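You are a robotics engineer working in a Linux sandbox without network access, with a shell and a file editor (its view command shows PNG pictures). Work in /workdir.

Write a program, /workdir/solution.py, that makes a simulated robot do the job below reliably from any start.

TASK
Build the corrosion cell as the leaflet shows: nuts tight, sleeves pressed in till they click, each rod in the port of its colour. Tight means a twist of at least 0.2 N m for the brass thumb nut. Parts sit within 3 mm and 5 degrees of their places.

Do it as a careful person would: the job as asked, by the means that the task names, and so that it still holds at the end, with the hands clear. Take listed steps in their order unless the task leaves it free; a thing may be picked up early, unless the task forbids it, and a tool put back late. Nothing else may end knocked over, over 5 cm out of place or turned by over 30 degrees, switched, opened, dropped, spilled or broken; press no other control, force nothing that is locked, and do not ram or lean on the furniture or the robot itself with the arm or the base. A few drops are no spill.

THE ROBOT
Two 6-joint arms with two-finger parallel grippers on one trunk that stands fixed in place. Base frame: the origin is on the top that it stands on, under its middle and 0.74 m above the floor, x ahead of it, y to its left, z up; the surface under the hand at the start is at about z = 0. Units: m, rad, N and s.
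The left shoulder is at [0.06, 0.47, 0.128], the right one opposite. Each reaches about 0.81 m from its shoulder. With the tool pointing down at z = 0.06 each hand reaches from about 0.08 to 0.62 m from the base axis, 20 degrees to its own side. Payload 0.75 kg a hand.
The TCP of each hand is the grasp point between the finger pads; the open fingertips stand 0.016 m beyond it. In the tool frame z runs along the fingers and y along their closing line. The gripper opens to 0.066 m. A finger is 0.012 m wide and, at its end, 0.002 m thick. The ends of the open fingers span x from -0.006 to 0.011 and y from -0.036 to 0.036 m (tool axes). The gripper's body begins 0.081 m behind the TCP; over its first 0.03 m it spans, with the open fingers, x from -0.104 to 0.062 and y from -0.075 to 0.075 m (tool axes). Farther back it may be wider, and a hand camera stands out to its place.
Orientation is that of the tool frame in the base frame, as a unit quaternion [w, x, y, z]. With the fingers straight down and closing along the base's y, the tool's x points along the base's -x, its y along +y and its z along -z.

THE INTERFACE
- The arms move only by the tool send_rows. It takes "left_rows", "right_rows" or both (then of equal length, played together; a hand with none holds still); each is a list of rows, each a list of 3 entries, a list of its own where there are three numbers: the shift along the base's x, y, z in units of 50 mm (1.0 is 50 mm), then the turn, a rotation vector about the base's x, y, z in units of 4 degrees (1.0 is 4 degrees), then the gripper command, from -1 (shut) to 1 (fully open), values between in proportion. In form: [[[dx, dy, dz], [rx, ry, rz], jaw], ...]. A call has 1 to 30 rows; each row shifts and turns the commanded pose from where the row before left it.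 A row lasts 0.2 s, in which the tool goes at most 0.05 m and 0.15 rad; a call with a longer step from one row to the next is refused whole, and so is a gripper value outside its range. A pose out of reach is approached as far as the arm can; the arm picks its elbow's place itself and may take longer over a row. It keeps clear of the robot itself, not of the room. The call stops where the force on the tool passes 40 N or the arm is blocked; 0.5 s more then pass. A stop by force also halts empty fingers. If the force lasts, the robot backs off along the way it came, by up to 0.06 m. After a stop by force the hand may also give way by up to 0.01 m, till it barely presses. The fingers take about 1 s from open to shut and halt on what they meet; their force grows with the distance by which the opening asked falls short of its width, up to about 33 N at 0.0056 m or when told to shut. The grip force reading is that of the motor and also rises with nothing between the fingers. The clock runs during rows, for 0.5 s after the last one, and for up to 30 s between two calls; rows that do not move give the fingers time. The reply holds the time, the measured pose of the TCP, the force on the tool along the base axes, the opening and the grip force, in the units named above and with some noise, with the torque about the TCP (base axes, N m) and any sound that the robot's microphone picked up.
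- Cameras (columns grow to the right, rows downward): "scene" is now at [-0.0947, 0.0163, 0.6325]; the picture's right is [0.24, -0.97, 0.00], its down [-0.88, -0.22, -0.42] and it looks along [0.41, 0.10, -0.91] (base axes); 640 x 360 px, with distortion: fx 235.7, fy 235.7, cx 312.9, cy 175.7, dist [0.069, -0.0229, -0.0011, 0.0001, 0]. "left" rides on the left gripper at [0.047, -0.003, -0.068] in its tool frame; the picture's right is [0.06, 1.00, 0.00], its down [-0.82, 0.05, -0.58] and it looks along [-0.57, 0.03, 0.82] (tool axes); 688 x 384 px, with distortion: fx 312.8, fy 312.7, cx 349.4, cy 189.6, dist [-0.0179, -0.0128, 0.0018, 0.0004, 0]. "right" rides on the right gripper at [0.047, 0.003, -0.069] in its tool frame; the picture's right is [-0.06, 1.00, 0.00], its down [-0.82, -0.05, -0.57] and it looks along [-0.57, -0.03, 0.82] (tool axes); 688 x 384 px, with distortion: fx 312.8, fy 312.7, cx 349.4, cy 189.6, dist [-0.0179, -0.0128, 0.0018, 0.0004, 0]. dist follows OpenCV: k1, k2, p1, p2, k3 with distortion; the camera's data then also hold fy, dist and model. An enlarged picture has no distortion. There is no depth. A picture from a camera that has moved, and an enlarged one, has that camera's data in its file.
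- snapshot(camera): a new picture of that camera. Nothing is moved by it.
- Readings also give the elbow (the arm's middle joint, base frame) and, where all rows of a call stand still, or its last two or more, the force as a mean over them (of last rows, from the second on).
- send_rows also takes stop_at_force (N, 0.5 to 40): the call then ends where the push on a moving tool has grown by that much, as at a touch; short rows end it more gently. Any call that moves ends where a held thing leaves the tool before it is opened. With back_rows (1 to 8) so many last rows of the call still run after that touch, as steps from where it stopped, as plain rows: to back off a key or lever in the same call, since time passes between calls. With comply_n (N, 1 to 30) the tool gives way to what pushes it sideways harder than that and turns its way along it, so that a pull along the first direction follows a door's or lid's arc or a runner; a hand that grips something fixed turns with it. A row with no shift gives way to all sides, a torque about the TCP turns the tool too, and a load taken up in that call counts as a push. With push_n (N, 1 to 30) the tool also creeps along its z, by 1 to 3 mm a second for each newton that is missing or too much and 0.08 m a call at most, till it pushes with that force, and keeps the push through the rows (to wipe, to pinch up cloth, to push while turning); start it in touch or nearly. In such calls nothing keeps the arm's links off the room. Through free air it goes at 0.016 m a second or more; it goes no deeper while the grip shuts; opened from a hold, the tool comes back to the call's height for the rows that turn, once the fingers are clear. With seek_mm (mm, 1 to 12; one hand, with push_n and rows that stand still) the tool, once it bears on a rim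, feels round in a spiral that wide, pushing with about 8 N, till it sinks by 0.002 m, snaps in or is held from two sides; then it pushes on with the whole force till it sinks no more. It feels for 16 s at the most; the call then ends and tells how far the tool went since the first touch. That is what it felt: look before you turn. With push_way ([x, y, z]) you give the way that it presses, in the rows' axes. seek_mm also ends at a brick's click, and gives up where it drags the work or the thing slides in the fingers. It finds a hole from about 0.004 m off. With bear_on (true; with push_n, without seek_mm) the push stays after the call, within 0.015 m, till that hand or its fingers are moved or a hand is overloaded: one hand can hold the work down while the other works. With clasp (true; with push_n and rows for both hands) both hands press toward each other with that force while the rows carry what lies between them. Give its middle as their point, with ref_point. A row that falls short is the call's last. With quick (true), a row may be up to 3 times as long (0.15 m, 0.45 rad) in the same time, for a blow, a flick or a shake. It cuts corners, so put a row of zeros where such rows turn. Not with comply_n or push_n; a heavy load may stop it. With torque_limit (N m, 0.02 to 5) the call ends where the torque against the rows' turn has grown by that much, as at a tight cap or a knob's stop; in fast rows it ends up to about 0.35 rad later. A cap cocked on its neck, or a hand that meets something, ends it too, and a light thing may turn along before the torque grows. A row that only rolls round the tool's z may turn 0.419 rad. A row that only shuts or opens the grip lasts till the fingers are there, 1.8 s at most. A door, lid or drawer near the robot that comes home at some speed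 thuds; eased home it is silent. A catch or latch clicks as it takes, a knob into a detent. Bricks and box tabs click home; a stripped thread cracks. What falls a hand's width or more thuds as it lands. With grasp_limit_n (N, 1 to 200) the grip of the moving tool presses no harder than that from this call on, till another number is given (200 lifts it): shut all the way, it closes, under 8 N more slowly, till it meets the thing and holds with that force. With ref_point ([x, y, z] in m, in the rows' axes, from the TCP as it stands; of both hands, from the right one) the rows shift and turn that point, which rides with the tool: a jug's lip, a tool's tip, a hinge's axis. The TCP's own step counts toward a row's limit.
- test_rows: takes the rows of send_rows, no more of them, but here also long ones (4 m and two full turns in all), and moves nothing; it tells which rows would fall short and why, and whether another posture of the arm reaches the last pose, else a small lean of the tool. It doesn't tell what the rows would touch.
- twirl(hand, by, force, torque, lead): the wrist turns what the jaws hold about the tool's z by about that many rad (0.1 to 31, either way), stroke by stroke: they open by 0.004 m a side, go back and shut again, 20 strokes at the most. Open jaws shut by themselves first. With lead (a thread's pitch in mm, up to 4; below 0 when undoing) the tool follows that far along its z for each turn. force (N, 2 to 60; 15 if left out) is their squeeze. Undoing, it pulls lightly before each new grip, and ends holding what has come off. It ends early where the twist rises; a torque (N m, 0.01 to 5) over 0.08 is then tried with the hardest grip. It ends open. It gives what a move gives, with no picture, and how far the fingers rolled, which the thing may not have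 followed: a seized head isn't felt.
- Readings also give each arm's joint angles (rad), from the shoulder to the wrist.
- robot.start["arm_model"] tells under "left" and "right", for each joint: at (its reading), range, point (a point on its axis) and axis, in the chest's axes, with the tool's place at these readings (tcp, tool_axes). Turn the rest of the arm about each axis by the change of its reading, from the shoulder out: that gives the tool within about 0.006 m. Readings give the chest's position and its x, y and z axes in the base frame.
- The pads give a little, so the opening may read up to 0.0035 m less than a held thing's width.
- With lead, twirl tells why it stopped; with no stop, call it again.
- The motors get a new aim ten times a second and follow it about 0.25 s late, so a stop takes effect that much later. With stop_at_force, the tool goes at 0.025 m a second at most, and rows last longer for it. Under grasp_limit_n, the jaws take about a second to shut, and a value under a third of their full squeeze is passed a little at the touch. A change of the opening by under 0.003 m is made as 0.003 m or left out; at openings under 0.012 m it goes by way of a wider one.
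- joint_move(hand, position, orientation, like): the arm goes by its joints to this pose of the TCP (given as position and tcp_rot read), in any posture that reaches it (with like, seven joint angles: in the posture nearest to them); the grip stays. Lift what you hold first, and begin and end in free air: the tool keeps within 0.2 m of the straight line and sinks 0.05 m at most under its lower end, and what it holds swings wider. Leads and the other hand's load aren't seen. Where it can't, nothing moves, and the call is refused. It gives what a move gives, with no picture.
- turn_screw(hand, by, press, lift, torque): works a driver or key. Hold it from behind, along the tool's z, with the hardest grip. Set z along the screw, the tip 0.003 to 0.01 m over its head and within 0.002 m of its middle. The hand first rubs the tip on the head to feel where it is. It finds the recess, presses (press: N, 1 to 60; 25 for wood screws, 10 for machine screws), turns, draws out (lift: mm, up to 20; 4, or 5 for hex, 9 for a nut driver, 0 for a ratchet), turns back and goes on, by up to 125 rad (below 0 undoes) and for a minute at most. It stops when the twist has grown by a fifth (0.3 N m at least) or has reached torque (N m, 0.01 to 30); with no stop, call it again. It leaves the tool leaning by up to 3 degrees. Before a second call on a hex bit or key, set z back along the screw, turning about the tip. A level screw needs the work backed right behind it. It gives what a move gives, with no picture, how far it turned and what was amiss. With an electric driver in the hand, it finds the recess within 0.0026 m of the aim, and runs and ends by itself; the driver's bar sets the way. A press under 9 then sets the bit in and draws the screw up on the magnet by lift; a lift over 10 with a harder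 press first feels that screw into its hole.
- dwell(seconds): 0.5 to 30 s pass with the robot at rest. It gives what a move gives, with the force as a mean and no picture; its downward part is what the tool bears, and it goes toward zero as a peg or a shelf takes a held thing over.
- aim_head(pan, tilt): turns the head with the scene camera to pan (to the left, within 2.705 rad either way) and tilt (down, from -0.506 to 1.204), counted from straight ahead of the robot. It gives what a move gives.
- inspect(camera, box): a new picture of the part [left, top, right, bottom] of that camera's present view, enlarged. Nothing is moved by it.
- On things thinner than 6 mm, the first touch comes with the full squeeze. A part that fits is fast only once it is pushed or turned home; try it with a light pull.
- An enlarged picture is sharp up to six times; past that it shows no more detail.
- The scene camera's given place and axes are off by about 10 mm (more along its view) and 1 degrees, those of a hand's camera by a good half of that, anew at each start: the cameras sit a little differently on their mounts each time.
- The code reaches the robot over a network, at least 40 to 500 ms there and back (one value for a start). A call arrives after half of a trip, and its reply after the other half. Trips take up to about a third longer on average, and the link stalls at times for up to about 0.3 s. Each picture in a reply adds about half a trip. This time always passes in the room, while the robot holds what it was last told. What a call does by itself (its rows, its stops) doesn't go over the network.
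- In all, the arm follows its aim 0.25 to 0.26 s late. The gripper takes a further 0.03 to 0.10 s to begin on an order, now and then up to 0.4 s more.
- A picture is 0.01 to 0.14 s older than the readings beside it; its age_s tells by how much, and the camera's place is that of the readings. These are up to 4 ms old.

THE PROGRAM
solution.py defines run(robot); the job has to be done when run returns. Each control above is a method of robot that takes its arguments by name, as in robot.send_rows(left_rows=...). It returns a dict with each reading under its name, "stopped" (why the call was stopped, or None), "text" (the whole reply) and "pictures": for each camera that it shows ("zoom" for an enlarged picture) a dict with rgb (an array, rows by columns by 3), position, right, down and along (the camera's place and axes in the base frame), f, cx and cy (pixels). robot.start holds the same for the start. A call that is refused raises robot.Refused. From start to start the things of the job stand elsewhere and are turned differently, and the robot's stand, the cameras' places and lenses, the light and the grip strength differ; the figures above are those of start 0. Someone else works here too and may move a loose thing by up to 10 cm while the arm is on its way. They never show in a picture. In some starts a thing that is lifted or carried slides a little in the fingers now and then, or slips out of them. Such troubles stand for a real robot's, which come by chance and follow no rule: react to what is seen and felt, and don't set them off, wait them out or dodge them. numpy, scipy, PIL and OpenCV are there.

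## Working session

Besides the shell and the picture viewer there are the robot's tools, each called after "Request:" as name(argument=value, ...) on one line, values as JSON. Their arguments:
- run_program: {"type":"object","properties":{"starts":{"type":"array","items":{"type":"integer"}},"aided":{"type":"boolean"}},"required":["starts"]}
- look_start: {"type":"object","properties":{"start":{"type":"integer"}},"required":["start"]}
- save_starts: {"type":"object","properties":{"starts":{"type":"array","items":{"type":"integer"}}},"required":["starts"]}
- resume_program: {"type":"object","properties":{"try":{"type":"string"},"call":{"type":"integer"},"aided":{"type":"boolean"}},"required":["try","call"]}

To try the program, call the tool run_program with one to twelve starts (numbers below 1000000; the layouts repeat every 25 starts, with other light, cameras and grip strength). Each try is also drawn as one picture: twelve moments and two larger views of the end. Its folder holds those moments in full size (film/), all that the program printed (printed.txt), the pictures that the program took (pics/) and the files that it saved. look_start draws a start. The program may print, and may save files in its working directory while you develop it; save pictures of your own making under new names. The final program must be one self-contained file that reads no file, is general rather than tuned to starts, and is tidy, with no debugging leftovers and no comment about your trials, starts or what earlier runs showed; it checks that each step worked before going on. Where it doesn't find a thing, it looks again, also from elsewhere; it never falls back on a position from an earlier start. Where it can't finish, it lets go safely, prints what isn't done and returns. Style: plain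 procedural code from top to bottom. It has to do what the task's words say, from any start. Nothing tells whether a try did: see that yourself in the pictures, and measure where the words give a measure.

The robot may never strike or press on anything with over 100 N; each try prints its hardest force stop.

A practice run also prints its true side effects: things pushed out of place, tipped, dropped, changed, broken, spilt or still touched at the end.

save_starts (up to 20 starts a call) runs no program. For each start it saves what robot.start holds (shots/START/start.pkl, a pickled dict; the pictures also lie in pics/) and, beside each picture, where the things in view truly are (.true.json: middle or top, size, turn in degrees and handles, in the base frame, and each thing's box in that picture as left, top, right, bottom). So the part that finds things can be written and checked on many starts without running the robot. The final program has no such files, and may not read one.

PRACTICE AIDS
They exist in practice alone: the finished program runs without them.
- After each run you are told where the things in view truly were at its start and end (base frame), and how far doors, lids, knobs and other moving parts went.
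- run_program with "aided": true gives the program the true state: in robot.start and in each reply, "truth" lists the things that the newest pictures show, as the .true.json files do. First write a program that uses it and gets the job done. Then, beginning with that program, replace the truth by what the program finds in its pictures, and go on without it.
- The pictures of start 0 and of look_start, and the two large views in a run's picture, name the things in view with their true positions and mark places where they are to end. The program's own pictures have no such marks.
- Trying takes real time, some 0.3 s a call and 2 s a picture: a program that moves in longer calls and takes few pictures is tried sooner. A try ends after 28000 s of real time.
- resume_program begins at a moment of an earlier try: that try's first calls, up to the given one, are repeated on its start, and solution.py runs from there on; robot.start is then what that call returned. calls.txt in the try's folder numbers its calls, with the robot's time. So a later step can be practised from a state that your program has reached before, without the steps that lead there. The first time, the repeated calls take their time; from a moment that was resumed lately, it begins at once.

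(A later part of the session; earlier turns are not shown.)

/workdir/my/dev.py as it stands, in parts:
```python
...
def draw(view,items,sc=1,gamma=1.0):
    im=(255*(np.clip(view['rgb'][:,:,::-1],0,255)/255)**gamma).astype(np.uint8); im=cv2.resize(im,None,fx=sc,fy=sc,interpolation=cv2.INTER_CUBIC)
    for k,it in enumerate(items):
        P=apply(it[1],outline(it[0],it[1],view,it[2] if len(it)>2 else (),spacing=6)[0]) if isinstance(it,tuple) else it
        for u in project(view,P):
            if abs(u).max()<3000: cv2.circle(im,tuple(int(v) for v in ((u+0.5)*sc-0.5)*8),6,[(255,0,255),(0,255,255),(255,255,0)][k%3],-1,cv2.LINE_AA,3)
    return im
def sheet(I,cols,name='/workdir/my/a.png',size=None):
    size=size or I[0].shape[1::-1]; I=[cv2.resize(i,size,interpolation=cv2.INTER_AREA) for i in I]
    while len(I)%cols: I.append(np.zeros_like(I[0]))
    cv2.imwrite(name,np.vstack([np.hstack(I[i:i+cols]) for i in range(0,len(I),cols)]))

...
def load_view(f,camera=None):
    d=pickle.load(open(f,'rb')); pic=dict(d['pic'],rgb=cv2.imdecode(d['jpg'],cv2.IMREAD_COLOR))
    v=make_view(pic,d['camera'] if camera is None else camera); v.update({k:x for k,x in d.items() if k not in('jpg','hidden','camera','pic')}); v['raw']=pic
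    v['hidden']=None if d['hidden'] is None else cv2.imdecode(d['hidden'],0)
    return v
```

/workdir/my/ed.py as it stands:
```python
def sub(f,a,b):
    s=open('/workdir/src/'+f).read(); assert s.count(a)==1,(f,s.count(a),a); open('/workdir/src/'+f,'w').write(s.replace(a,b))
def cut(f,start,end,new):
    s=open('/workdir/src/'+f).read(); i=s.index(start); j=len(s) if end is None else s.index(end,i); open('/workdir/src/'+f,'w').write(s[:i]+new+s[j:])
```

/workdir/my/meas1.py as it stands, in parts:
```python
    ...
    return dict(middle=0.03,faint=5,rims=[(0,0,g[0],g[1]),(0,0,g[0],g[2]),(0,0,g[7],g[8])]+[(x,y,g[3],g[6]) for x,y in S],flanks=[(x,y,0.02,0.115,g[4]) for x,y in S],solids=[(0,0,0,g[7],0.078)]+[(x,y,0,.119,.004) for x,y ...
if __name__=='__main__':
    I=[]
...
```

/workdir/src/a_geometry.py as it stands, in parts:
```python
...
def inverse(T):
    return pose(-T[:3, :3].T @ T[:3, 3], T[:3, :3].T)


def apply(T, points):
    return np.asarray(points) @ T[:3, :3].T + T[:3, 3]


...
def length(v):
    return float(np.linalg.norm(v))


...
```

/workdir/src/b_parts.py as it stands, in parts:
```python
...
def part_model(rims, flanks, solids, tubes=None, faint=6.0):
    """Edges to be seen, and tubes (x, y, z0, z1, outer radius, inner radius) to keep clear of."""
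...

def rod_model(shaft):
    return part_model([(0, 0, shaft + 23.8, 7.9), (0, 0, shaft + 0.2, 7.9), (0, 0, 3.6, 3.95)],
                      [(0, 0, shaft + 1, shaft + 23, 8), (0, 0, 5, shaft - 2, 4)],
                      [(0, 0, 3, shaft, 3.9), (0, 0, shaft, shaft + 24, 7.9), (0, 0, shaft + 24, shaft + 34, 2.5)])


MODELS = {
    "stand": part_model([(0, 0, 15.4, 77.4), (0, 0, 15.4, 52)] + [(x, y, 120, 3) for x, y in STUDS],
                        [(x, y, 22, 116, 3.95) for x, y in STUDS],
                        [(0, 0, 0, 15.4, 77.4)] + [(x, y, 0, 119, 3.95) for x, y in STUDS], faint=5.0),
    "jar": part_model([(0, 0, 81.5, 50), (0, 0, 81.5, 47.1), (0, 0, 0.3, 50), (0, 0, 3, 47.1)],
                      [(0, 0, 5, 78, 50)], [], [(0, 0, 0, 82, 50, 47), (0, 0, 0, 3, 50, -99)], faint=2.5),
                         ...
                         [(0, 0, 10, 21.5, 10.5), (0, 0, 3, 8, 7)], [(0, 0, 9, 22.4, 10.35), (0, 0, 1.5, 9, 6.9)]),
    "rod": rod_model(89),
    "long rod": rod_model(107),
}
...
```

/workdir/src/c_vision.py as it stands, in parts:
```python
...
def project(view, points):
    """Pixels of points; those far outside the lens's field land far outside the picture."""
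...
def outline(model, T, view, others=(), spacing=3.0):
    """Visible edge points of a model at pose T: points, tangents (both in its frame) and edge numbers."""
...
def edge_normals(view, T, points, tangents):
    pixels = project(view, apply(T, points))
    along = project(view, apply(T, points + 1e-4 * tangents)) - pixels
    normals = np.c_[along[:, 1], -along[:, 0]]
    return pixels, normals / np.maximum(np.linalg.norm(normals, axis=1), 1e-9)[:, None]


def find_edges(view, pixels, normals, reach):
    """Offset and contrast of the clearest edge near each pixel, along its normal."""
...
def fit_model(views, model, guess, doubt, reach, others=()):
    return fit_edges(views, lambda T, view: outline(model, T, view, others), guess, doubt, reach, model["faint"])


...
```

```bash
cd /workdir && cat src/c_vision.py
```

```text
# ---------------------------------------------------------------- pictures

def given_pose(picture):
    u, _, v = np.linalg.svd(np.c_[picture["right"], picture["down"], picture["along"]])
    return pose(picture["position"], u @ v)


def make_view(picture, camera):
    """A picture with its lens and the pose of its camera."""
    return {"rgb": cv2.GaussianBlur(picture["rgb"].astype(np.float32), (0, 0), 0.7), "camera": camera,
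            "f": np.array([picture["f"], picture.get("fy", picture["f"])]),
            "centre": np.array([picture["cx"], picture["cy"]]),
            "dist": np.array(picture.get("dist", np.zeros(5)), float),
            "size": np.array(picture["rgb"].shape[1::-1]), "hidden": None}


def mosaic(tiles, camera, f=950.0):
    """One view made of enlarged pictures that were taken from the same place."""
    corners = np.array([(np.array(c) - (t["cx"], t["cy"])) / t["f"] * f for t in tiles
                        for c in ((0, 0), t["rgb"].shape[1::-1])])
    centre, size = -corners.min(0), np.ptp(corners, axis=0).astype(int)
    total = np.zeros((size[1], size[0], 4), np.float32)
    for t in tiles:
        s = f / t["f"]
        M = np.array([[s, 0, centre[0] - s * t["cx"]], [0, s, centre[1] - s * t["cy"]]])
        layers = np.dstack([t["rgb"], np.ones(t["rgb"].shape[:2])]).astype(np.float32)
        tile = cv2.warpAffine(layers, M, tuple(size.tolist()))
        both = (tile[..., 3] > 0.99) & (total[..., 3] > 0.99)
        if both.any():
            tile[..., :3] *= (total[both][:, :3] / total[both][:, 3:]).mean(0) / tile[both][:, :3].mean(0)
        total += tile
    picture = {"rgb": total[..., :3] / np.maximum(total[..., 3:], 1e-3), "f": f, "cx": centre[0], "cy": centre[1]}
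    return dict(make_view(picture, camera), hidden=(total[..., 3] < 0.5).astype(np.uint8))


def project(view, points):
    """Pixels of points; those far outside the lens's field land far outside the picture."""
    X = (np.asarray(points, float) - view["camera"][:3, 3]) @ view["camera"][:3, :3]
    n = X[..., :2] / np.maximum(X[..., 2:], 0.003)
    x, y, k = n[..., 0], n[..., 1], view["dist"]
    r2 = np.minimum(x * x + y * y, 3.0)
    s = 1 + r2 * (k[0] + r2 * (k[1] + r2 * k[4]))
    xy = np.clip(x * y, -3, 3)
    bent = np.stack([x * s + 2 * k[2] * xy + k[3] * (r2 + 2 * np.minimum(x * x, 3)),
                     y * s + 2 * k[3] * xy + k[2] * (r2 + 2 * np.minimum(y * y, 3))], -1)
    return np.where(X[..., 2:] > 0.003, view["centre"] + view["f"] * bent, -1e4)


def on_plane(view, pixels, z):
    """Where the rays through these pixels meet the level plane at height z."""
    K = np.array([[view["f"][0], 0, view["centre"][0]], [0, view["f"][1], view["centre"][1]], [0, 0, 1]])
    n = cv2.undistortPoints(np.array(pixels, float).reshape(-1, 1, 2), K, view["dist"]).reshape(-1, 2)
    rays = np.c_[n, np.ones(len(n))] @ view["camera"][:3, :3].T
    eye = view["camera"][:3, 3]
    return eye + rays * ((z - eye[2]) / np.minimum(rays[:, 2], -1e-3))[:, None]


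def sample(image, pixels):
    m = np.clip(pixels, -50, 5000).astype(np.float32)
    shape = m.shape[:-1]
    m = m.reshape(-1, shape[-1], 2)
    out = cv2.remap(image, m, None, cv2.INTER_LINEAR, borderMode=cv2.BORDER_REPLICATE)
    return out.reshape(shape + image.shape[2:])


def in_sight(view, pixels, margin=3):
    ok = ((pixels > margin) & (pixels < view["size"] - 1 - margin)).all(-1)
    if view["hidden"] is not None:
        i = np.clip(pixels, 0, view["size"] - 1).astype(int)
        ok &= view["hidden"][i[..., 1], i[..., 0]] == 0
    return ok


# ---------------------------------------------------------------- fitting edge models
# A model has rims (x, y, z, radius), flanks (x, y, z0, z1, radius) of upright
# cylinders, and solids (x, y, z0, z1, radius) that hide what lies behind them.

def blocked(solids, points, eye):
    """Which points are hidden from the eye by one of these upright cylinders."""
    out = np.zeros(len(points), bool)
    d = eye - points
    dz = np.where(abs(d[:, 2]) < 1e-9, 1e-9, d[:, 2])
    flat = np.maximum((d[:, :2] ** 2).sum(1), 1e-12)
    for x, y, z0, z1, radius in solids:
        a, b = (z0 + 0.3 * MM - points[:, 2]) / dz, (z1 - 0.3 * MM - points[:, 2]) / dz
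        first, last = np.maximum(np.minimum(a, b), 0), np.minimum(np.maximum(a, b), 1)
        to = np.array([x, y]) - points[:, :2]
        t = np.clip((to * d[:, :2]).sum(1) / flat, first, np.maximum(first, last))
        out |= (first < last) & (np.linalg.norm(to - t[:, None] * d[:, :2], axis=1) < radius - 0.15 * MM)
    return out


def outline(model, T, view, others=(), spacing=3.0):
    """Visible edge points of a model at pose T: points, tangents (both in its frame) and edge numbers."""
    eye = apply(inverse(T), view["camera"][:3, 3])
    step = spacing * length(eye - (0, 0, model["middle"])) / view["f"][0]
    points, tangents, numbers = [], [], []
    for x, y, z, radius in model["rims"]:
        a = np.linspace(0, 2 * math.pi, int(np.clip(2 * math.pi * radius / step, 16, 160)), endpoint=False)
        points.append(np.c_[x + radius * np.cos(a), y + radius * np.sin(a), np.full(len(a), z)])
        tangents.append(np.c_[-np.sin(a), np.cos(a), 0 * a])
        numbers.append(np.full(len(a), len(numbers)))
    for x, y, z0, z1, radius in model["flanks"]:
        toward = math.atan2(eye[1] - y, eye[0] - x)
        spread = math.acos(min(1.0, radius / max(math.hypot(eye[0] - x, eye[1] - y), 1e-6)))
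        z = np.linspace(z0, z1, int(np.clip((z1 - z0) / step, 4, 30)) if spread > 0.3 else 0)
        both = [np.c_[np.tile(np.add((x, y), polar(radius, toward + s * spread)), (len(z), 1)), z] for s in (1, -1)]
        points.append(np.vstack(both))
        tangents.append(np.repeat([UP, -UP], len(z), axis=0))
        numbers.append(np.full(2 * len(z), len(numbers)))
    points, tangents, numbers = np.vstack(points), np.vstack(tangents), np.concatenate(numbers)
    ok = ~blocked(model["solids"], points, eye) & in_sight(view, project(view, apply(T, points)))
    for solids, S in others:
        wider = [(x, y, z0 - MM, z1 + MM, r + MM) for x, y, z0, z1, r in solids]
        ok &= ~blocked(wider, apply(inverse(S) @ T, points), apply(inverse(S), view["camera"][:3, 3]))
    return points[ok], tangents[ok], numbers[ok]


def edge_normals(view, T, points, tangents):
    pixels = project(view, apply(T, points))
    along = project(view, apply(T, points + 1e-4 * tangents)) - pixels
    normals = np.c_[along[:, 1], -along[:, 0]]
    return pixels, normals / np.maximum(np.linalg.norm(normals, axis=1), 1e-9)[:, None]


def find_edges(view, pixels, normals, reach):
    """Offset and contrast of the clearest edge near each pixel, along its normal."""
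    t = np.arange(-reach - 1, reach + 1.01, 0.5)
    profile = sample(view["rgb"], pixels[:, None] + normals[:, None] * t[:, None])
    level = profile.mean((1, 2))[:, None]
    slope = np.linalg.norm(profile[:, 3:] - profile[:, :-3], axis=2) / np.sqrt(level / 100 + 0.15)
    t = t[:-3] + 0.75
    peak = np.zeros_like(slope)
    peak[:, 1:-1] = slope[:, 1:-1] * (slope[:, 1:-1] >= slope[:, 2:]) * (slope[:, 1:-1] > slope[:, :-2])
    i = np.clip((np.sqrt(peak) / (1 + (t / reach) ** 2)).argmax(1), 1, len(t) - 2)
    k = np.arange(len(pixels))
    a, b, c = slope[k, i - 1], slope[k, i], slope[k, i + 1]
    return t[i] + 0.25 * np.clip((a - c) / np.minimum(a - 2 * b + c, -1e-6), -1, 1), peak[k, i]


def fit_edges(views, edges_of, guess, doubt, reach, faint=6.0):
    """Moves a pose from the guess till the edges lie on the pictures' edges.

    doubt is the guess's spread along and about its own axes, reach the widest
    search in metres. Returns the pose, the share of edge points that were met
    and the pose's covariance.
    """
    doubt = np.maximum(np.array(doubt, float), 1e-7)
    T, share, weight = guess, 0.0, np.diag(1 / doubt ** 2)
    for part in (1.0, 1.0, 0.6, 0.35, 0.2, 0.1, 0.0, 0.0):
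        rows, offsets, trust, scales = [], [], [], []
        for view in views:
            points, tangents = edges_of(T, view)[:2]
            if len(points) < 6:
                continue
            distance = length(apply(T, points.mean(0)) - view["camera"][:3, 3])
            window = max(2.0, part * reach * view["f"][0] / distance)
            pixels, normals = edge_normals(view, T, points, tangents)
            offset, contrast = find_edges(view, pixels, normals, window)
            rows.append(np.stack([((project(view, apply(nudged(T, 1e-5 * e), points)) - pixels) * normals).sum(1)
                                  for e in np.eye(6)], 1) / 1e-5)
            offsets.append(offset)
            trust.append(np.clip(contrast / faint - 0.5, 0, 1))
            scales.append(np.full(len(points), window / 3))
        if not rows:
            return guess, 0.0, np.diag(doubt ** 2)
        J, offset, trust, scale = np.vstack(rows), *map(np.concatenate, (offsets, trust, scales))
        back, x = difference(T, guess), np.zeros(6)
        for widen in (3, 2, 1, 1, 1):
            w = trust / (1 + ((offset - J @ x) / (scale * widen)) ** 2) ** 2 / (3 * scale) ** 2
            weight = J.T @ (J * w[:, None]) + np.diag(1 / doubt ** 2)
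            x = np.linalg.solve(weight, J.T @ (w * offset) + back / doubt ** 2)
        T = nudged(T, x)
        share = float(((abs(offset - J @ x) < 1.0) & (trust > 0.3)).mean()) * min(1.0, len(offset) / 30)
    return T, share, np.linalg.inv(weight)


def fit_model(views, model, guess, doubt, reach, others=()):
    return fit_edges(views, lambda T, view: outline(model, T, view, others), guess, doubt, reach, model["faint"])


def edge_scores(view, model, T, shifts, blur, others=()):
    """How well the model's edges meet the picture's when it is shifted by each of these."""
    points, tangents, _ = outline(model, T, view, others)
    if len(points) < 12:
        return np.zeros(len(shifts))
    some = np.linspace(0, len(points) - 1, min(len(points), 110)).astype(int)
    normals = edge_normals(view, T, points[some], tangents[some])[1]
    pixels = project(view, apply(T, points[some]) + shifts[:, None])
    low = np.clip(pixels.min((0, 1)) - 4 * blur, 0, view["size"] - 8).astype(int)
    high = np.clip(pixels.max((0, 1)) + 4 * blur, low + 8, view["size"]).astype(int)
    soft = np.sqrt(cv2.GaussianBlur(view["rgb"][low[1]:high[1], low[0]:high[0]], (0, 0), blur) + 15) * 20
    du, dv = (sample(cv2.Sobel(soft, cv2.CV_32F, *d) / 8 * blur * 2.5, pixels - low) for d in ((1, 0), (0, 1)))
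    across = np.linalg.norm(du * normals[:, :1] + dv * normals[:, 1:], axis=2)
    along = np.linalg.norm(du * normals[:, 1:] - dv * normals[:, :1], axis=2)
    seen = in_sight(view, pixels)
    return (np.tanh((across - along) / (2 * model["faint"])) * seen).sum(1) / np.maximum(seen.sum(1), 0.7 * len(some))


def search_model(view, model, guess, radius, doubt, others=(), turns=(0.0,), count=4):
    """Fits of a model at the best matching places within a radius of the guess, the best first."""
    distance = length(apply(guess, (0, 0, model["middle"])) - view["camera"][:3, 3])
    step = max(radius / 45, 0.8 * MM, 1.5 * distance / view["f"][0])
    ticks = np.arange(-int(radius / step), int(radius / step) + 1) * step
    shifts = np.array([(x, y, 0) for x in ticks for y in ticks if math.hypot(x, y) <= radius])
    blur, starts = max(1.0, 0.6 * step * view["f"][0] / distance), []
    for turn in turns:
        T = guess @ upright(0, 0, 0, turn)
        scores = edge_scores(view, model, T, shifts, blur, others)
        for _ in range(count):
            i = scores.argmax()
            starts.append((scores[i], shifted(T, shifts[i])))
            scores[np.linalg.norm(shifts - shifts[i], axis=1) < 3 * step] = -1
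    starts.sort(key=lambda start: -start[0])
    fits = [fit_model([view], model, T, doubt, 2 * step + doubt[2] / 2, others) for _, T in starts[:count]]
    return sorted(fits, key=lambda fit: -fit[1])
```

```bash
cd /workdir && cat > my/t20.py <<'E'
exec(open('/workdir/my/dev.py').read())
I=[]
for f in ['032_start0/dbg/127','032_start0/dbg/129','032_start4/dbg/135','032_start4/dbg/137','032_start0/dbg/151','032_start0/dbg/153','032_start0/dbg/159','032_start0/dbg/167']:
    f=glob.glob('/workdir/runs/'+f+'*.pkl')[0]; v=load_view(f); kind='long rod' if 'long' in f else 'rod'
    im=draw(v,[(MODELS[kind],v['T'])],3,0.7); raw=draw(v,[],3,0.7)
    c=project(v,apply(v['T'],(0,0,0.055)))*3; x=int(c[0]); print(f,v['size'],v['f'])
    I.append(np.hstack([raw[:900,max(0,x-110):x+110],im[:900,max(0,x-110):x+110]]))
sheet(I,4,size=(440,900))
E
python3 my/t20.py
```

```text
/workdir/runs/032_start0/dbg/127_load_long_rod.pkl [688 382] [454.9 454.9]
/workdir/runs/032_start0/dbg/129_load_long_rod.pkl [688 382] [456.9 456.9]
/workdir/runs/032_start4/dbg/135_load_rod.pkl [688 382] [438.8 438.8]
/workdir/runs/032_start4/dbg/137_load_rod.pkl [688 382] [439.7 439.7]
/workdir/runs/032_start0/dbg/151_load_rod.pkl [688 382] [460.8 460.8]
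/workdir/runs/032_start0/dbg/153_load_rod.pkl [688 382] [460.8 460.8]
/workdir/runs/032_start0/dbg/159_load_rod.pkl [688 382] [453.3 453.3]
/workdir/runs/032_start0/dbg/167_load_rod.pkl [688 382] [453.4 453.4]
```

View /workdir/my/a.png

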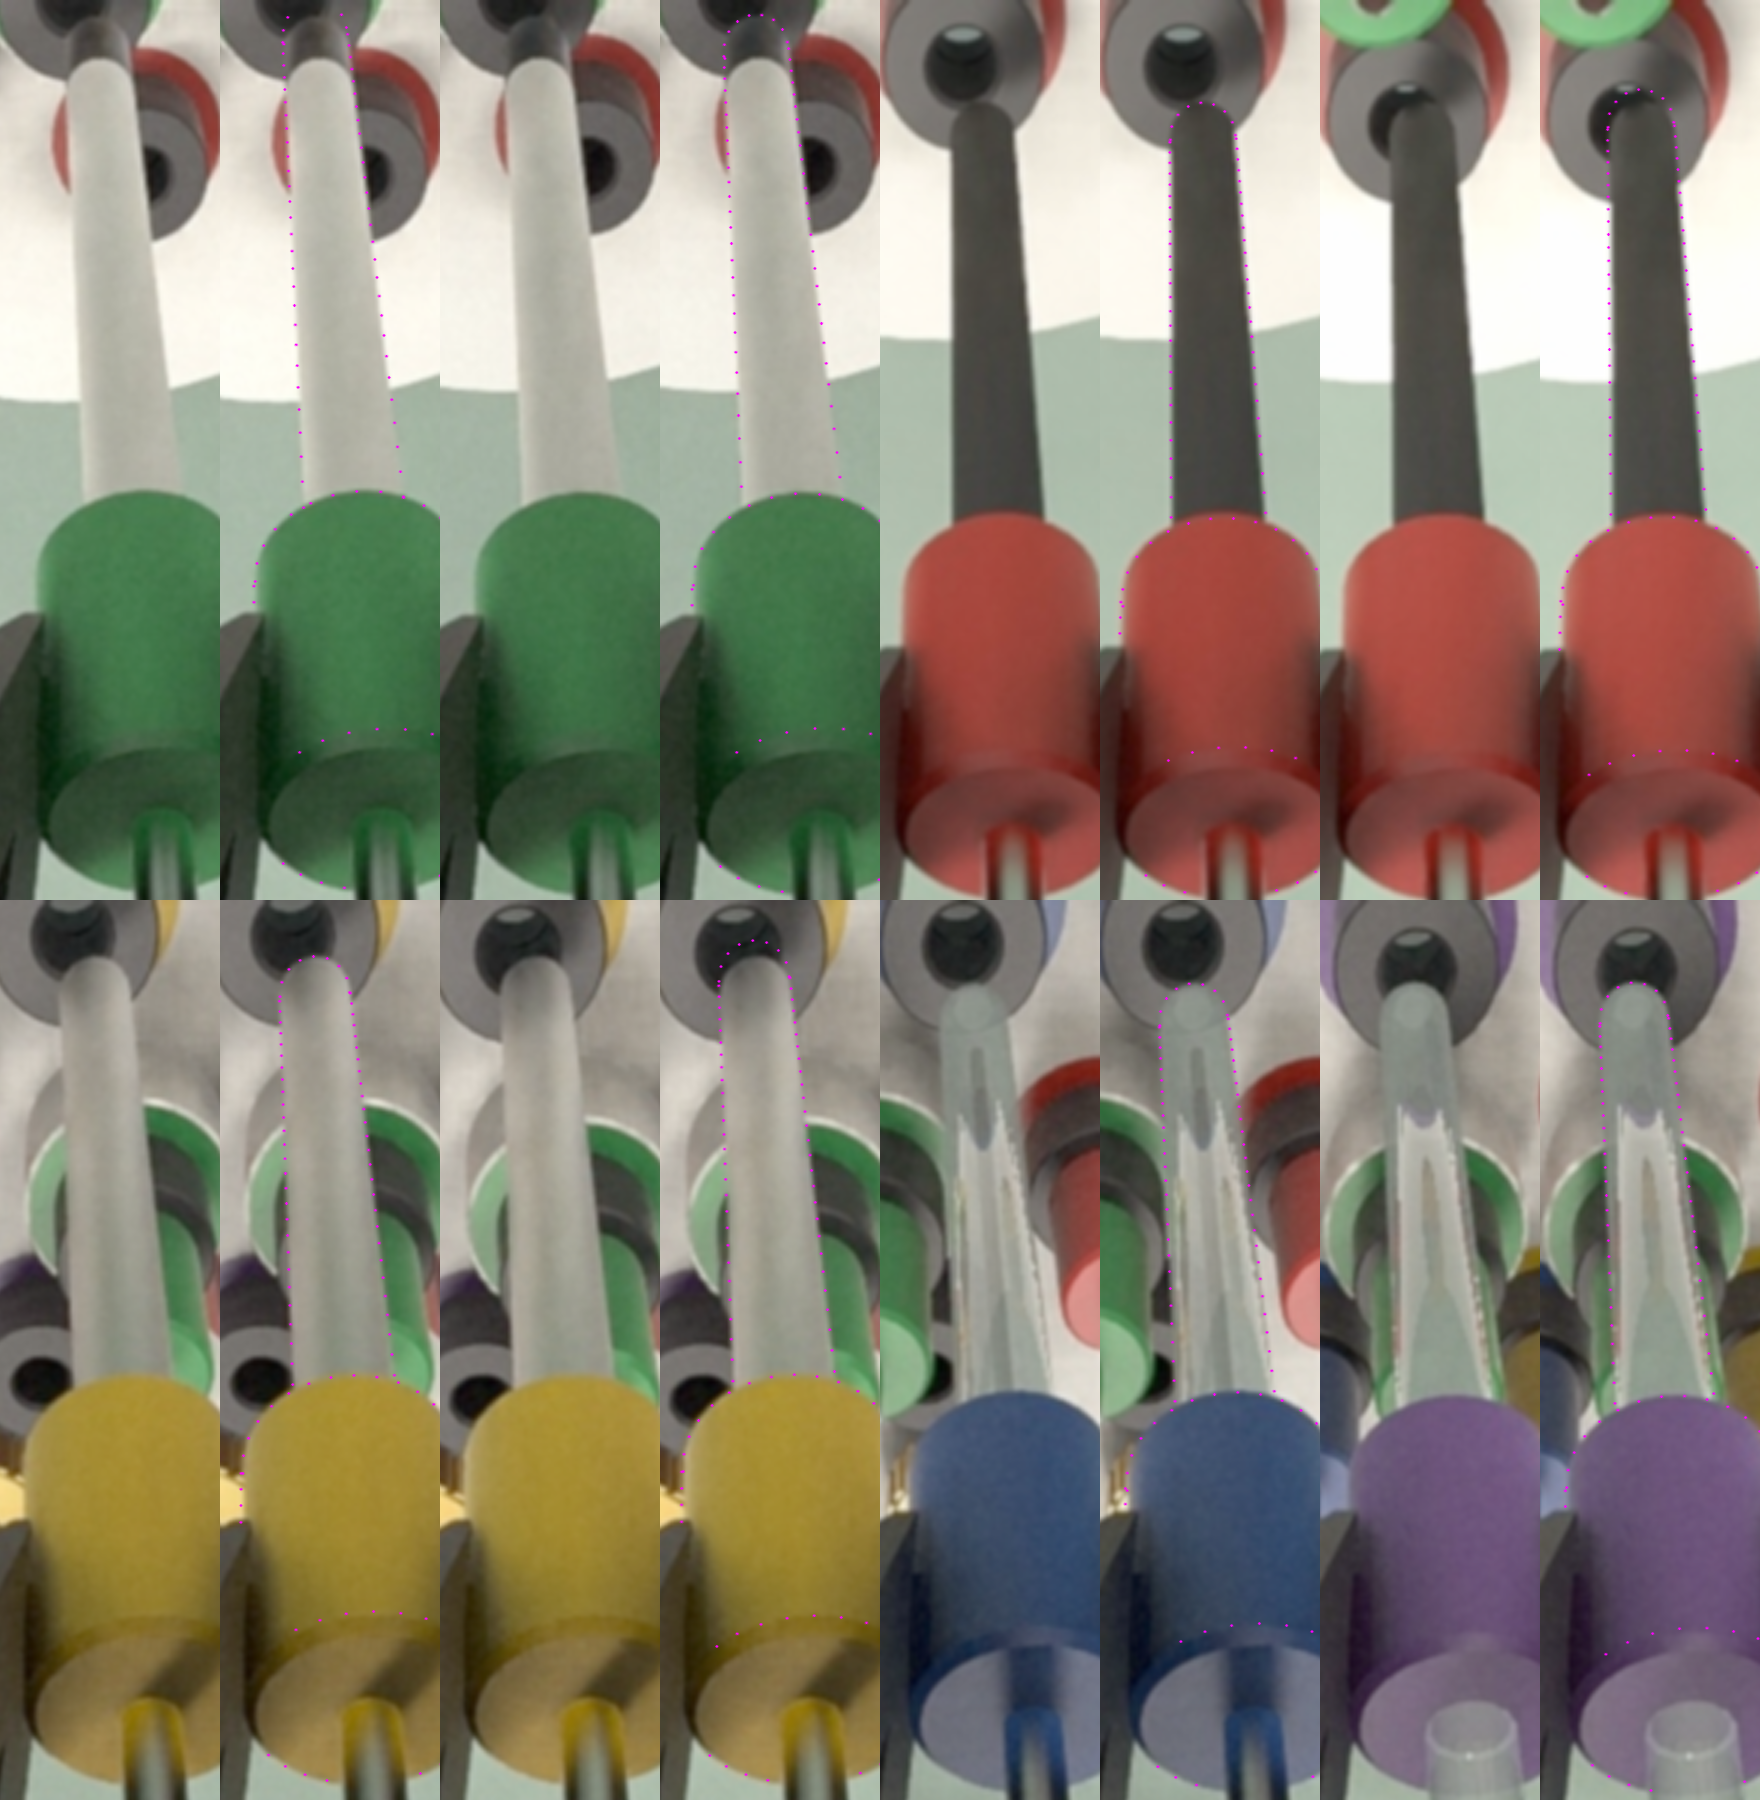

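```bash
cd /workdir && nproc && cat > my/t21.py <<'E'
exec(open('/workdir/my/dev.py').read())
from multiprocessing import Pool
cv2.setNumThreads(1)
files=sorted(glob.glob('/workdir/runs/032_start*/dbg/*load_*rod.pkl'))[::2]
def model(shaft,p,tip=True):
    rims=[(0,0,shaft+p['zt'],p['rt']),(0,0,shaft+p['zb'],p['rb']),(0,0,shaft+p['zc'],p['rc'])]+([(0,0,p['z0'],p['r0'])] if tip else [])
    return part_model(rims,[(0,0,shaft+1,shaft+22,p['rf']),(0,0,5 if tip else 25,shaft-2,p['rs'])],[(0,0,3,shaft,3.9),(0,0,shaft,shaft+p['zc'],7.9),(0,0,shaft+p['zc'],shaft+p['zt'],p['rt']-.1),(0,0,shaft+24,shaft+34,3.)])
P=dict(zt=24,rt=7,zb=0.2,rb=7.9,zc=23,rc=8,z0=3.6,r0=3.95,rf=8,rs=4)
def one(a):
    f,P=a; v=load_view(f); shaft=107 if 'long' in f else 89; m=model(shaft,P)
    d=[.002,.002,.002,.03,.03,0]
    T,s,c=fit_model([v],m,v['T'],d,0.001)
    T2,s2,c2=fit_model([v],model(shaft,P,False),T,d,0.001)
    pts,tan,num=outline(m,T,v); px,n=edge_normals(v,T,pts,tan); off,con=find_edges(v,px,n,2.5)
    # outward sign and mm scale
    out=project(v,apply(T,pts+np.c_[pts[:,:2]/np.linalg.norm(pts[:,:2],axis=1)[:,None]*1e-3,0*off]))-px; k=(out*n).sum(1)
    eye=apply(inverse(T),v['camera'][:3,3]); near=(pts[:,:2]@eye[:2])>0
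    res={}
    for e in range(6):
        for nn in ((0,1) if e<4 else (None,)):
            g=(num==e)&(con>4)&((near==nn) if nn is not None else True)
            res[e,nn]=(np.median(off[g]*np.sign(k[g])) if g.sum()>3 else np.nan, g.sum())
    H=inverse(v['hand']); dt=(H@T2)[:3,2]-(H@T)[:3,2]
    return s,res,(H@T2-H@T)[0,3]*1e3,(H@T-H@v['T'])[:3,3]*1e3
if __name__=='__main__':
  for ch in eval(sys.argv[1]):
    Q=dict(P,**ch); R=Pool(8).map(one,[(f,Q) for f in files])
    good=[r for r in R if r[1][3,1][1]>=4]
    print(ch,'n',len(R),len(good),'share %.3f'%np.mean([r[0] for r in R]),'notip-tip: med %.2f iqr %.2f %.2f'%tuple(np.percentile([r[2] for r in good],[50,16,84])),'vs old',np.median([r[3] for r in good],0))
    print('   ',*['%s:%.2f(%d)'%(k,np.nanmedian([r[1][k][0] for r in good]),np.median([r[1][k][1] for r in good])) for k in good[0][1] if np.median([r[1][k][1] for r in good])>1])
E
time python3 my/t21.py "[{},dict(rt=7.2),dict(rt=7.2,zc=23.2),dict(zb=0.8,rb=8),dict(zb=0,rb=8)]" 2>&1 | grep -v Warn
```

```text
2
  print('   ',*['%s:%.2f(%d)'%(k,np.nanmedian([r[1][k][0] for r in good]),np.median([r[1][k][1] for r in good])) for k in good[0][1] if np.median([r[1][k][1] for r in good])>1])
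{} n 116 84 share 0.718 notip-tip: med 0.28 iqr -0.70 1.25 vs old [ 0.03  0.   -0.66]
    (0, 0):0.26(15) (0, 1):0.17(17) (1, 0):nan(2) (1, 1):0.87(24) (2, 0):-0.03(14) (2, 1):-1.25(15) (3, 0):0.11(3) (3, 1):0.04(16) (4, None):-0.71(10) (5, None):-0.22(53)
{'rt': 7.2} n 116 86 share 0.757 notip-tip: med -0.11 iqr -0.56 0.82 vs old [ 0.01 -0.01 -0.1 ]
    (0, 0):-0.15(15) (0, 1):0.20(17) (1, 1):0.68(17) (2, 0):0.28(14) (2, 1):-0.33(15) (3, 0):0.31(3) (3, 1):0.03(16) (4, None):-0.40(10) (5, None):-0.19(53)
{'rt': 7.2, 'zc': 23.2} n 116 84 share 0.766 notip-tip: med 0.03 iqr -0.53 1.53 vs old [ 0.01 -0.   -0.  ]
    (0, 0):0.10(15) (0, 1):-0.07(16) (1, 0):nan(2) (1, 1):0.77(17) (2, 0):-0.11(14) (2, 1):0.07(15) (3, 0):0.32(3) (3, 1):0.03(16) (4, None):-0.37(10) (5, None):-0.17(53)
{'zb': 0.8, 'rb': 8} n 116 88 share 0.695 notip-tip: med -0.49 iqr -0.92 -0.03 vs old [-0.   -0.   -0.33]
    (0, 0):0.29(15) (0, 1):0.71(17) (1, 0):0.11(2) (1, 1):0.24(17) (2, 0):-0.00(14) (2, 1):-0.48(15) (3, 0):0.32(3) (3, 1):0.05(16) (4, None):-0.41(10) (5, None):-0.18(53)
{'zb': 0, 'rb': 8} n 116 87 share 0.744 notip-tip: med 0.45 iqr -0.70 0.77 vs old [ 0.05  0.   -0.81]
    (0, 0):0.23(15) (0, 1):0.07(17) (1, 0):-0.12(3) (1, 1):0.70(33) (2, 0):-0.03(14) (2, 1):-1.45(15) (3, 0):0.26(3) (3, 1):0.01(16) (4, None):-0.78(11) (5, None):-0.25(53)
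real	0m20.368s
user	0m36.978s
sys	0m2.394s
```

```bash
cd /workdir && sed -i 's/Pool(8)/Pool(2)/' my/t21.py && time python3 my/t21.py "[dict(rt=7.2,zc=23.2,zb=zb,rb=r,rc=r,rf=r,rs=rs) for zb,r,rs in ((0,7.95,3.95),(-0.15,7.95,3.95),(0,7.9,3.95),(-0.15,7.9,3.93),(-0.3,7.9,3.93))]+[dict(rt=rt,zc=zc,zt=zt,zb=0,rb=7.93,rc=7.93,rf=7.93,rs=3.95) for rt,zc,zt in ((7.1,23.2,24),(7.15,23.4,24.2),(7.15,23.5,24.3),(7.1,23.6,24.4))]" 2>&1 | grep -v "Warn\|print("
```

```text
{'rt': 7.2, 'zc': 23.2, 'zb': 0, 'rb': 7.95, 'rc': 7.95, 'rf': 7.95, 'rs': 3.95} n 116 82 share 0.807 notip-tip: med 0.78 iqr -0.09 1.76 vs old [ 0.04  0.01 -0.17]
    (0, 0):-0.02(15) (0, 1):-0.19(17) (1, 0):nan(2) (1, 1):1.08(25) (2, 0):-0.02(14) (2, 1):0.12(15) (3, 0):0.30(3) (3, 1):-0.01(16) (4, None):-0.22(10) (5, None):-0.03(53)
{'rt': 7.2, 'zc': 23.2, 'zb': -0.15, 'rb': 7.95, 'rc': 7.95, 'rf': 7.95, 'rs': 3.95} n 116 83 share 0.821 notip-tip: med 1.07 iqr 0.12 1.61 vs old [ 0.04  0.01 -0.25]
    (0, 0):-0.04(15) (0, 1):-0.19(17) (1, 0):nan(2) (1, 1):1.16(32) (2, 0):-0.01(14) (2, 1):0.09(15) (3, 0):0.29(3) (3, 1):-0.01(16) (4, None):-0.22(10) (5, None):-0.03(53)
{'rt': 7.2, 'zc': 23.2, 'zb': 0, 'rb': 7.9, 'rc': 7.9, 'rf': 7.9, 'rs': 3.95} n 116 79 share 0.810 notip-tip: med 1.24 iqr -0.04 1.84 vs old [ 0.04  0.   -0.3 ]
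    (0, 0):-0.11(15) (0, 1):-0.29(17) (1, 0):nan(2) (1, 1):1.15(24) (2, 0):0.07(14) (2, 1):0.18(15) (3, 0):0.30(3) (3, 1):-0.00(16) (4, None):-0.09(10) (5, None):-0.05(53)
{'rt': 7.2, 'zc': 23.2, 'zb': -0.15, 'rb': 7.9, 'rc': 7.9, 'rf': 7.9, 'rs': 3.93} n 116 82 share 0.825 notip-tip: med 1.20 iqr 0.27 1.70 vs old [ 0.06  0.01 -0.47]
    (0, 0):-0.12(15) (0, 1):-0.32(17) (1, 0):nan(2) (1, 1):1.19(31) (2, 0):0.07(14) (2, 1):0.14(15) (3, 0):0.29(3) (3, 1):-0.03(16) (4, None):-0.12(10) (5, None):0.00(53)
{'rt': 7.2, 'zc': 23.2, 'zb': -0.3, 'rb': 7.9, 'rc': 7.9, 'rf': 7.9, 'rs': 3.93} n 116 84 share 0.844 notip-tip: med 1.18 iqr 0.26 1.47 vs old [ 0.08  0.01 -0.56]
    (0, 0):-0.14(15) (0, 1):-0.39(17) (1, 0):nan(2) (1, 1):0.90(32) (2, 0):0.04(14) (2, 1):0.11(15) (3, 0):0.28(3) (3, 1):-0.07(16) (4, None):-0.17(10) (5, None):-0.00(53)
{'rt': 7.1, 'zc': 23.2, 'zt': 24, 'zb': 0, 'rb': 7.93, 'rc': 7.93, 'rf': 7.93, 'rs': 3.95} n 116 83 share 0.809 notip-tip: med 0.98 iqr -0.16 1.58 vs old [ 0.05  0.   -0.49]
    (0, 0):0.15(15) (0, 1):-0.00(17) (1, 0):nan(2) (1, 1):1.20(31) (2, 0):-0.13(14) (2, 1):-0.06(15) (3, 0):0.26(3) (3, 1):-0.01(16) (4, None):-0.27(10) (5, None):-0.07(53)
{'rt': 7.15, 'zc': 23.4, 'zt': 24.2, 'zb': 0, 'rb': 7.93, 'rc': 7.93, 'rf': 7.93, 'rs': 3.95} n 116 83 share 0.832 notip-tip: med 1.03 iqr 0.17 1.54 vs old [ 0.04  0.01 -0.23]
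    (0, 0):0.02(15) (0, 1):-0.14(17) (1, 0):nan(2) (1, 1):1.14(32) (2, 0):-0.10(14) (2, 1):0.00(15) (3, 0):0.29(3) (3, 1):-0.03(16) (4, None):-0.25(11) (5, None):-0.04(54)
{'rt': 7.15, 'zc': 23.5, 'zt': 24.3, 'zb': 0, 'rb': 7.93, 'rc': 7.93, 'rf': 7.93, 'rs': 3.95} n 116 86 share 0.844 notip-tip: med 1.03 iqr 0.19 1.39 vs old [ 0.04  0.   -0.18]
    (0, 0):0.02(15) (0, 1):-0.15(17) (1, 0):nan(2) (1, 1):0.94(32) (2, 0):-0.09(14) (2, 1):-0.02(15) (3, 0):0.33(3) (3, 1):-0.05(16) (4, None):-0.27(11) (5, None):-0.05(54)
{'rt': 7.1, 'zc': 23.6, 'zt': 24.4, 'zb': 0, 'rb': 7.93, 'rc': 7.93, 'rf': 7.93, 'rs': 3.95} n 116 86 share 0.861 notip-tip: med 0.85 iqr 0.11 1.11 vs old [ 0.04  0.   -0.17]
    (0, 0):0.10(15) (0, 1):-0.07(17) (1, 0):nan(2) (1, 1):0.65(33) (2, 0):-0.20(14) (2, 1):-0.15(15) (3, 0):0.33(3) (3, 1):-0.10(16) (4, None):-0.33(11) (5, None):-0.05(54)
real	0m34.162s
user	1m0.459s
sys	0m3.414s
```

```bash
cd /workdir && time python3 my/t21.py "[dict(rt=r-.8,zc=23.2,zb=zb,rb=r,rc=r,rf=r,rs=rs) for zb,r,rs in ((-.8,7.95,3.97),(-1,7.95,3.97),(-1.2,7.95,3.97),(-1.2,8,3.97),(-1.2,8,4),(-1.4,8,3.97),(-1.6,8,3.97))]" 2>&1 | grep -v "Warn\|print("
```

```text
{'rt': 7.15, 'zc': 23.2, 'zb': -0.8, 'rb': 7.95, 'rc': 7.95, 'rf': 7.95, 'rs': 3.97} n 116 87 share 0.904 notip-tip: med 0.24 iqr 0.11 0.38 vs old [ 0.04 -0.   -0.07]
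    (0, 0):0.06(15) (0, 1):-0.13(17) (1, 0):nan(2) (1, 1):0.15(33) (2, 0):-0.13(14) (2, 1):-0.03(15) (3, 0):0.35(3) (3, 1):-0.05(16) (4, None):-0.27(10) (5, None):-0.07(53)
{'rt': 7.15, 'zc': 23.2, 'zb': -1, 'rb': 7.95, 'rc': 7.95, 'rf': 7.95, 'rs': 3.97} n 116 88 share 0.907 notip-tip: med -0.03 iqr -0.17 0.07 vs old [-0.01 -0.01  0.11]
    (0, 0):0.12(15) (0, 1):-0.03(17) (1, 0):nan(2) (1, 1):-0.04(33) (2, 0):-0.08(14) (2, 1):0.10(16) (3, 0):0.38(3) (3, 1):0.01(16) (4, None):-0.19(10) (5, None):-0.04(53)
{'rt': 7.15, 'zc': 23.2, 'zb': -1.2, 'rb': 7.95, 'rc': 7.95, 'rf': 7.95, 'rs': 3.97} n 116 89 share 0.903 notip-tip: med -0.33 iqr -0.44 -0.22 vs old [-0.07 -0.01  0.3 ]
    (0, 0):0.17(15) (0, 1):0.10(17) (1, 0):nan(2) (1, 1):-0.16(33) (2, 0):-0.02(14) (2, 1):0.22(15) (3, 0):0.37(3) (3, 1):0.12(16) (4, None):-0.10(10) (5, None):-0.02(53)
{'rt': 7.2, 'zc': 23.2, 'zb': -1.2, 'rb': 8, 'rc': 8, 'rf': 8, 'rs': 3.97} n 116 89 share 0.903 notip-tip: med -0.26 iqr -0.38 -0.17 vs old [-0.07 -0.02  0.55]
    (0, 0):0.14(15) (0, 1):0.07(17) (1, 0):0.40(3) (1, 1):-0.16(33) (2, 0):-0.05(14) (2, 1):0.20(16) (3, 0):0.52(3) (3, 1):0.10(16) (4, None):-0.19(10) (5, None):0.01(53)
{'rt': 7.2, 'zc': 23.2, 'zb': -1.2, 'rb': 8, 'rc': 8, 'rf': 8, 'rs': 4} n 116 89 share 0.903 notip-tip: med -0.27 iqr -0.40 -0.19 vs old [-0.07 -0.02  0.56]
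    (0, 0):0.14(15) (0, 1):0.07(17) (1, 0):0.42(3) (1, 1):-0.15(33) (2, 0):-0.03(14) (2, 1):0.22(16) (3, 0):0.53(3) (3, 1):0.11(16) (4, None):-0.17(10) (5, None):-0.09(53)
{'rt': 7.2, 'zc': 23.2, 'zb': -1.4, 'rb': 8, 'rc': 8, 'rf': 8, 'rs': 3.97} n 116 89 share 0.897 notip-tip: med -0.55 iqr -0.72 -0.41 vs old [-0.13 -0.02  0.67]
    (0, 0):0.16(15) (0, 1):0.15(17) (1, 0):0.49(3) (1, 1):-0.28(33) (2, 0):-0.02(14) (2, 1):0.32(15) (3, 0):0.49(3) (3, 1):0.16(16) (4, None):-0.09(9) (5, None):0.05(53)
{'rt': 7.2, 'zc': 23.2, 'zb': -1.6, 'rb': 8, 'rc': 8, 'rf': 8, 'rs': 3.97} n 116 89 share 0.871 notip-tip: med -0.88 iqr -1.13 -0.65 vs old [-0.17 -0.02  0.7 ]
    (0, 0):0.18(15) (0, 1):0.16(17) (1, 0):0.60(3) (1, 1):-0.59(33) (2, 0):-0.02(14) (2, 1):0.35(15) (3, 0):0.51(3) (3, 1):0.20(16) (4, None):-0.06(9) (5, None):0.06(53)
real	0m21.054s
user	0m37.898s
sys	0m2.291s
```

```bash
cd /workdir && cp -r src my/backup/src_032 && cat my/ed.py && python3 - <<'E'
exec(open('/workdir/my/ed.py').read())
cut('b_parts','def rod_model(shaft):','MODELS = {','''def rod_model(shaft):
    """A shaft of this length under a chamfered cap with a pin."""
    return part_model([(0, 0, shaft + 26, 7.15), (0, 0, shaft + 25.2, 7.95), (0, 0, shaft + 1, 7.95), (0, 0, 3.6, 3.97)],
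                      [(0, 0, shaft + 2, shaft + 24, 7.95), (0, 0, 5, shaft - 1, 3.97)],
                      [(0, 0, 3, shaft + 1, 3.9), (0, 0, shaft + 1, shaft + 25.2, 7.9), (0, 0, shaft + 25, shaft + 26, 7.05),
                       (0, 0, shaft + 26, shaft + 36, 3)])


''')
sub('b_parts','rod_model(89)','rod_model(87)'); sub('b_parts','rod_model(107)','rod_model(105)')
E
sed -n 18,45p src/b_parts.py
cat > my/t22.py <<'E'
exec(open('/workdir/my/dev.py').read())
kind=sys.argv[1]; I=[]
for f in sys.argv[2:]:
    f=glob.glob('/workdir/runs/'+f+'*.pkl')[0]; v=load_view(f); m=MODELS[kind]
    c=project(v,apply(v['T'],(0,0,m['middle']))); r=m['radius']*1.35*v['f'][0]/length(v['T'][:3,3]-v['camera'][:3,3]); sc=220/r
    M=np.array([[sc,0,220-sc*c[0]],[0,sc,220-sc*c[1]]]); raw=cv2.warpAffine(draw(v,[],1,0.7),M,(440,440),flags=cv2.INTER_CUBIC); im=raw.copy()
    for u in project(v,apply(v['T'],outline(m,v['T'],v,spacing=6)[0])): cv2.circle(im,tuple(int(x) for x in (M@np.r_[u,1])*8),8,(255,0,255),-1,cv2.LINE_AA,3)
    I+=[raw,im]
sheet(I,4)
E
ls runs/032_start0/dbg | grep -E "nut.*jpg" | tr '\n' ' '
```

```text
def sub(f,a,b):
    s=open('/workdir/src/'+f).read(); assert s.count(a)==1,(f,s.count(a),a); open('/workdir/src/'+f,'w').write(s.replace(a,b))
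def cut(f,start,end,new):
    s=open('/workdir/src/'+f).read(); i=s.index(start); j=len(s) if end is None else s.index(end,i); open('/workdir/src/'+f,'w').write(s[:i]+new+s[j:])
    rims, flanks, solids, tubes = ([tuple(v * MM for v in e) for e in es] for es in (rims, flanks, solids, tubes))
    return {"rims": rims, "flanks": flanks, "solids": solids, "tubes": np.array(tubes), "faint": faint,
            "middle": float(np.mean([r[2] for r in rims])), "top": max(t[3] for t in tubes),
            "radius": max(math.hypot(t[0], t[1]) + t[4] for t in tubes)}


def rod_kind(colour):
    return "long rod" if colour == "green" else "rod"


def rod_model(shaft):
    return part_model([(0, 0, shaft + 23.8, 7.9), (0, 0, shaft + 0.2, 7.9), (0, 0, 3.6, 3.95)],
                      [(0, 0, shaft + 1, shaft + 23, 8), (0, 0, 5, shaft - 2, 4)],
                      [(0, 0, 3, shaft, 3.9), (0, 0, shaft, shaft + 24, 7.9), (0, 0, shaft + 24, shaft + 34, 2.5)])


MODELS = {
    "stand": part_model([(0, 0, 15.4, 77.4), (0, 0, 15.4, 52)] + [(x, y, 120, 3) for x, y in STUDS],
                        [(x, y, 22, 116, 3.95) for x, y in STUDS],
                        [(0, 0, 0, 15.4, 77.4)] + [(x, y, 0, 119, 3.95) for x, y in STUDS], faint=5.0),
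    "jar": part_model([(0, 0, 81.5, 50), (0, 0, 81.5, 47.1), (0, 0, 0.3, 50), (0, 0, 3, 47.1)],
                      [(0, 0, 5, 78, 50)], [], [(0, 0, 0, 82, 50, 47), (0, 0, 0, 3, 50, -99)], faint=2.5),
    "gasket": part_model([(0, 0, 10.9, 55.8), (0, 0, 10.9, 43.8)], [], [], [(0, 0, 0, 11, 56, 44)]),
    "lid": part_model([(0, 0, 10, 78.1), (0, 0, 28.2, 13.7)] + [(x, y, 10, 13.83) for _, (x, y, _) in PORTS[1:]]
                      + [(x, y, 9.5, 4.5) for x, y in STUDS], [],
                      [(0, 0, 0, 9.5, 78), (0, 0, 0, 28.2, 13.9)]),
    "nut": part_model([(0, 0, 16, 13.0), (0, 0, 15.2, 4.3), (0, 0, 4.5, 13.5)], [(0, 0, 5.5, 14.5, 13.5)],
                      [(0, 0, 4.5, 15, 13.0), (0, 0, 0, 4.5, 8)], [(0, 0, 0, 16, 13.8, -99)]),
038_nut.jpg 039_nut.jpg 040_load_nut.jpg 041_load_nut.jpg 043_load_nut.jpg 045_nut.jpg 046_nut.jpg 047_nut.jpg 048_load_nut.jpg 049_load_nut.jpg 051_load_nut.jpg 053_nut.jpg 054_nut.jpg 055_nut.jpg 056_load_nut.jpg 057_load_nut.jpg 059_load_nut.jpg 061_nut.jpg Traceback (most recent call last):
  File "<stdin>", line 2, in <module>
  File "<string>", line 4, in cut
FileNotFoundError: [Errno 2] No such file or directory: '/workdir/src/b_parts'
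```

```bash
cd /workdir && cat > my/ed.py <<'E'
import glob as _g
def _p(f): return _g.glob('/workdir/src/'+f+'*')[0]
def sub(f,a,b):
    s=open(_p(f)).read(); assert s.count(a)==1,(f,s.count(a),a); open(_p(f),'w').write(s.replace(a,b))
def cut(f,start,end,new):
    s=open(_p(f)).read(); i=s.index(start); j=len(s) if end is None else s.index(end,i); open(_p(f),'w').write(s[:i]+new+s[j:])
E
python3 - <<'E'
exec(open('/workdir/my/ed.py').read())
cut('b_parts','def rod_model(shaft):','MODELS = {','''def rod_model(shaft):
    """A shaft of this length under a chamfered cap with a pin."""
    return part_model([(0, 0, shaft + 26, 7.15), (0, 0, shaft + 25.2, 7.95), (0, 0, shaft + 1, 7.95), (0, 0, 3.6, 3.97)],
                      [(0, 0, shaft + 2, shaft + 24, 7.95), (0, 0, 5, shaft - 1, 3.97)],
                      [(0, 0, 3, shaft + 1, 3.9), (0, 0, shaft + 1, shaft + 25.2, 7.9), (0, 0, shaft + 25, shaft + 26, 7.05),
                       (0, 0, shaft + 26, shaft + 36, 3)])


''')
sub('b_parts','rod_model(89)','rod_model(87)'); sub('b_parts','rod_model(107)','rod_model(105)')
E
python3 my/t22.py nut 032_start0/dbg/{038,039,040,043,045,053} 
```

```text
(no output)
```

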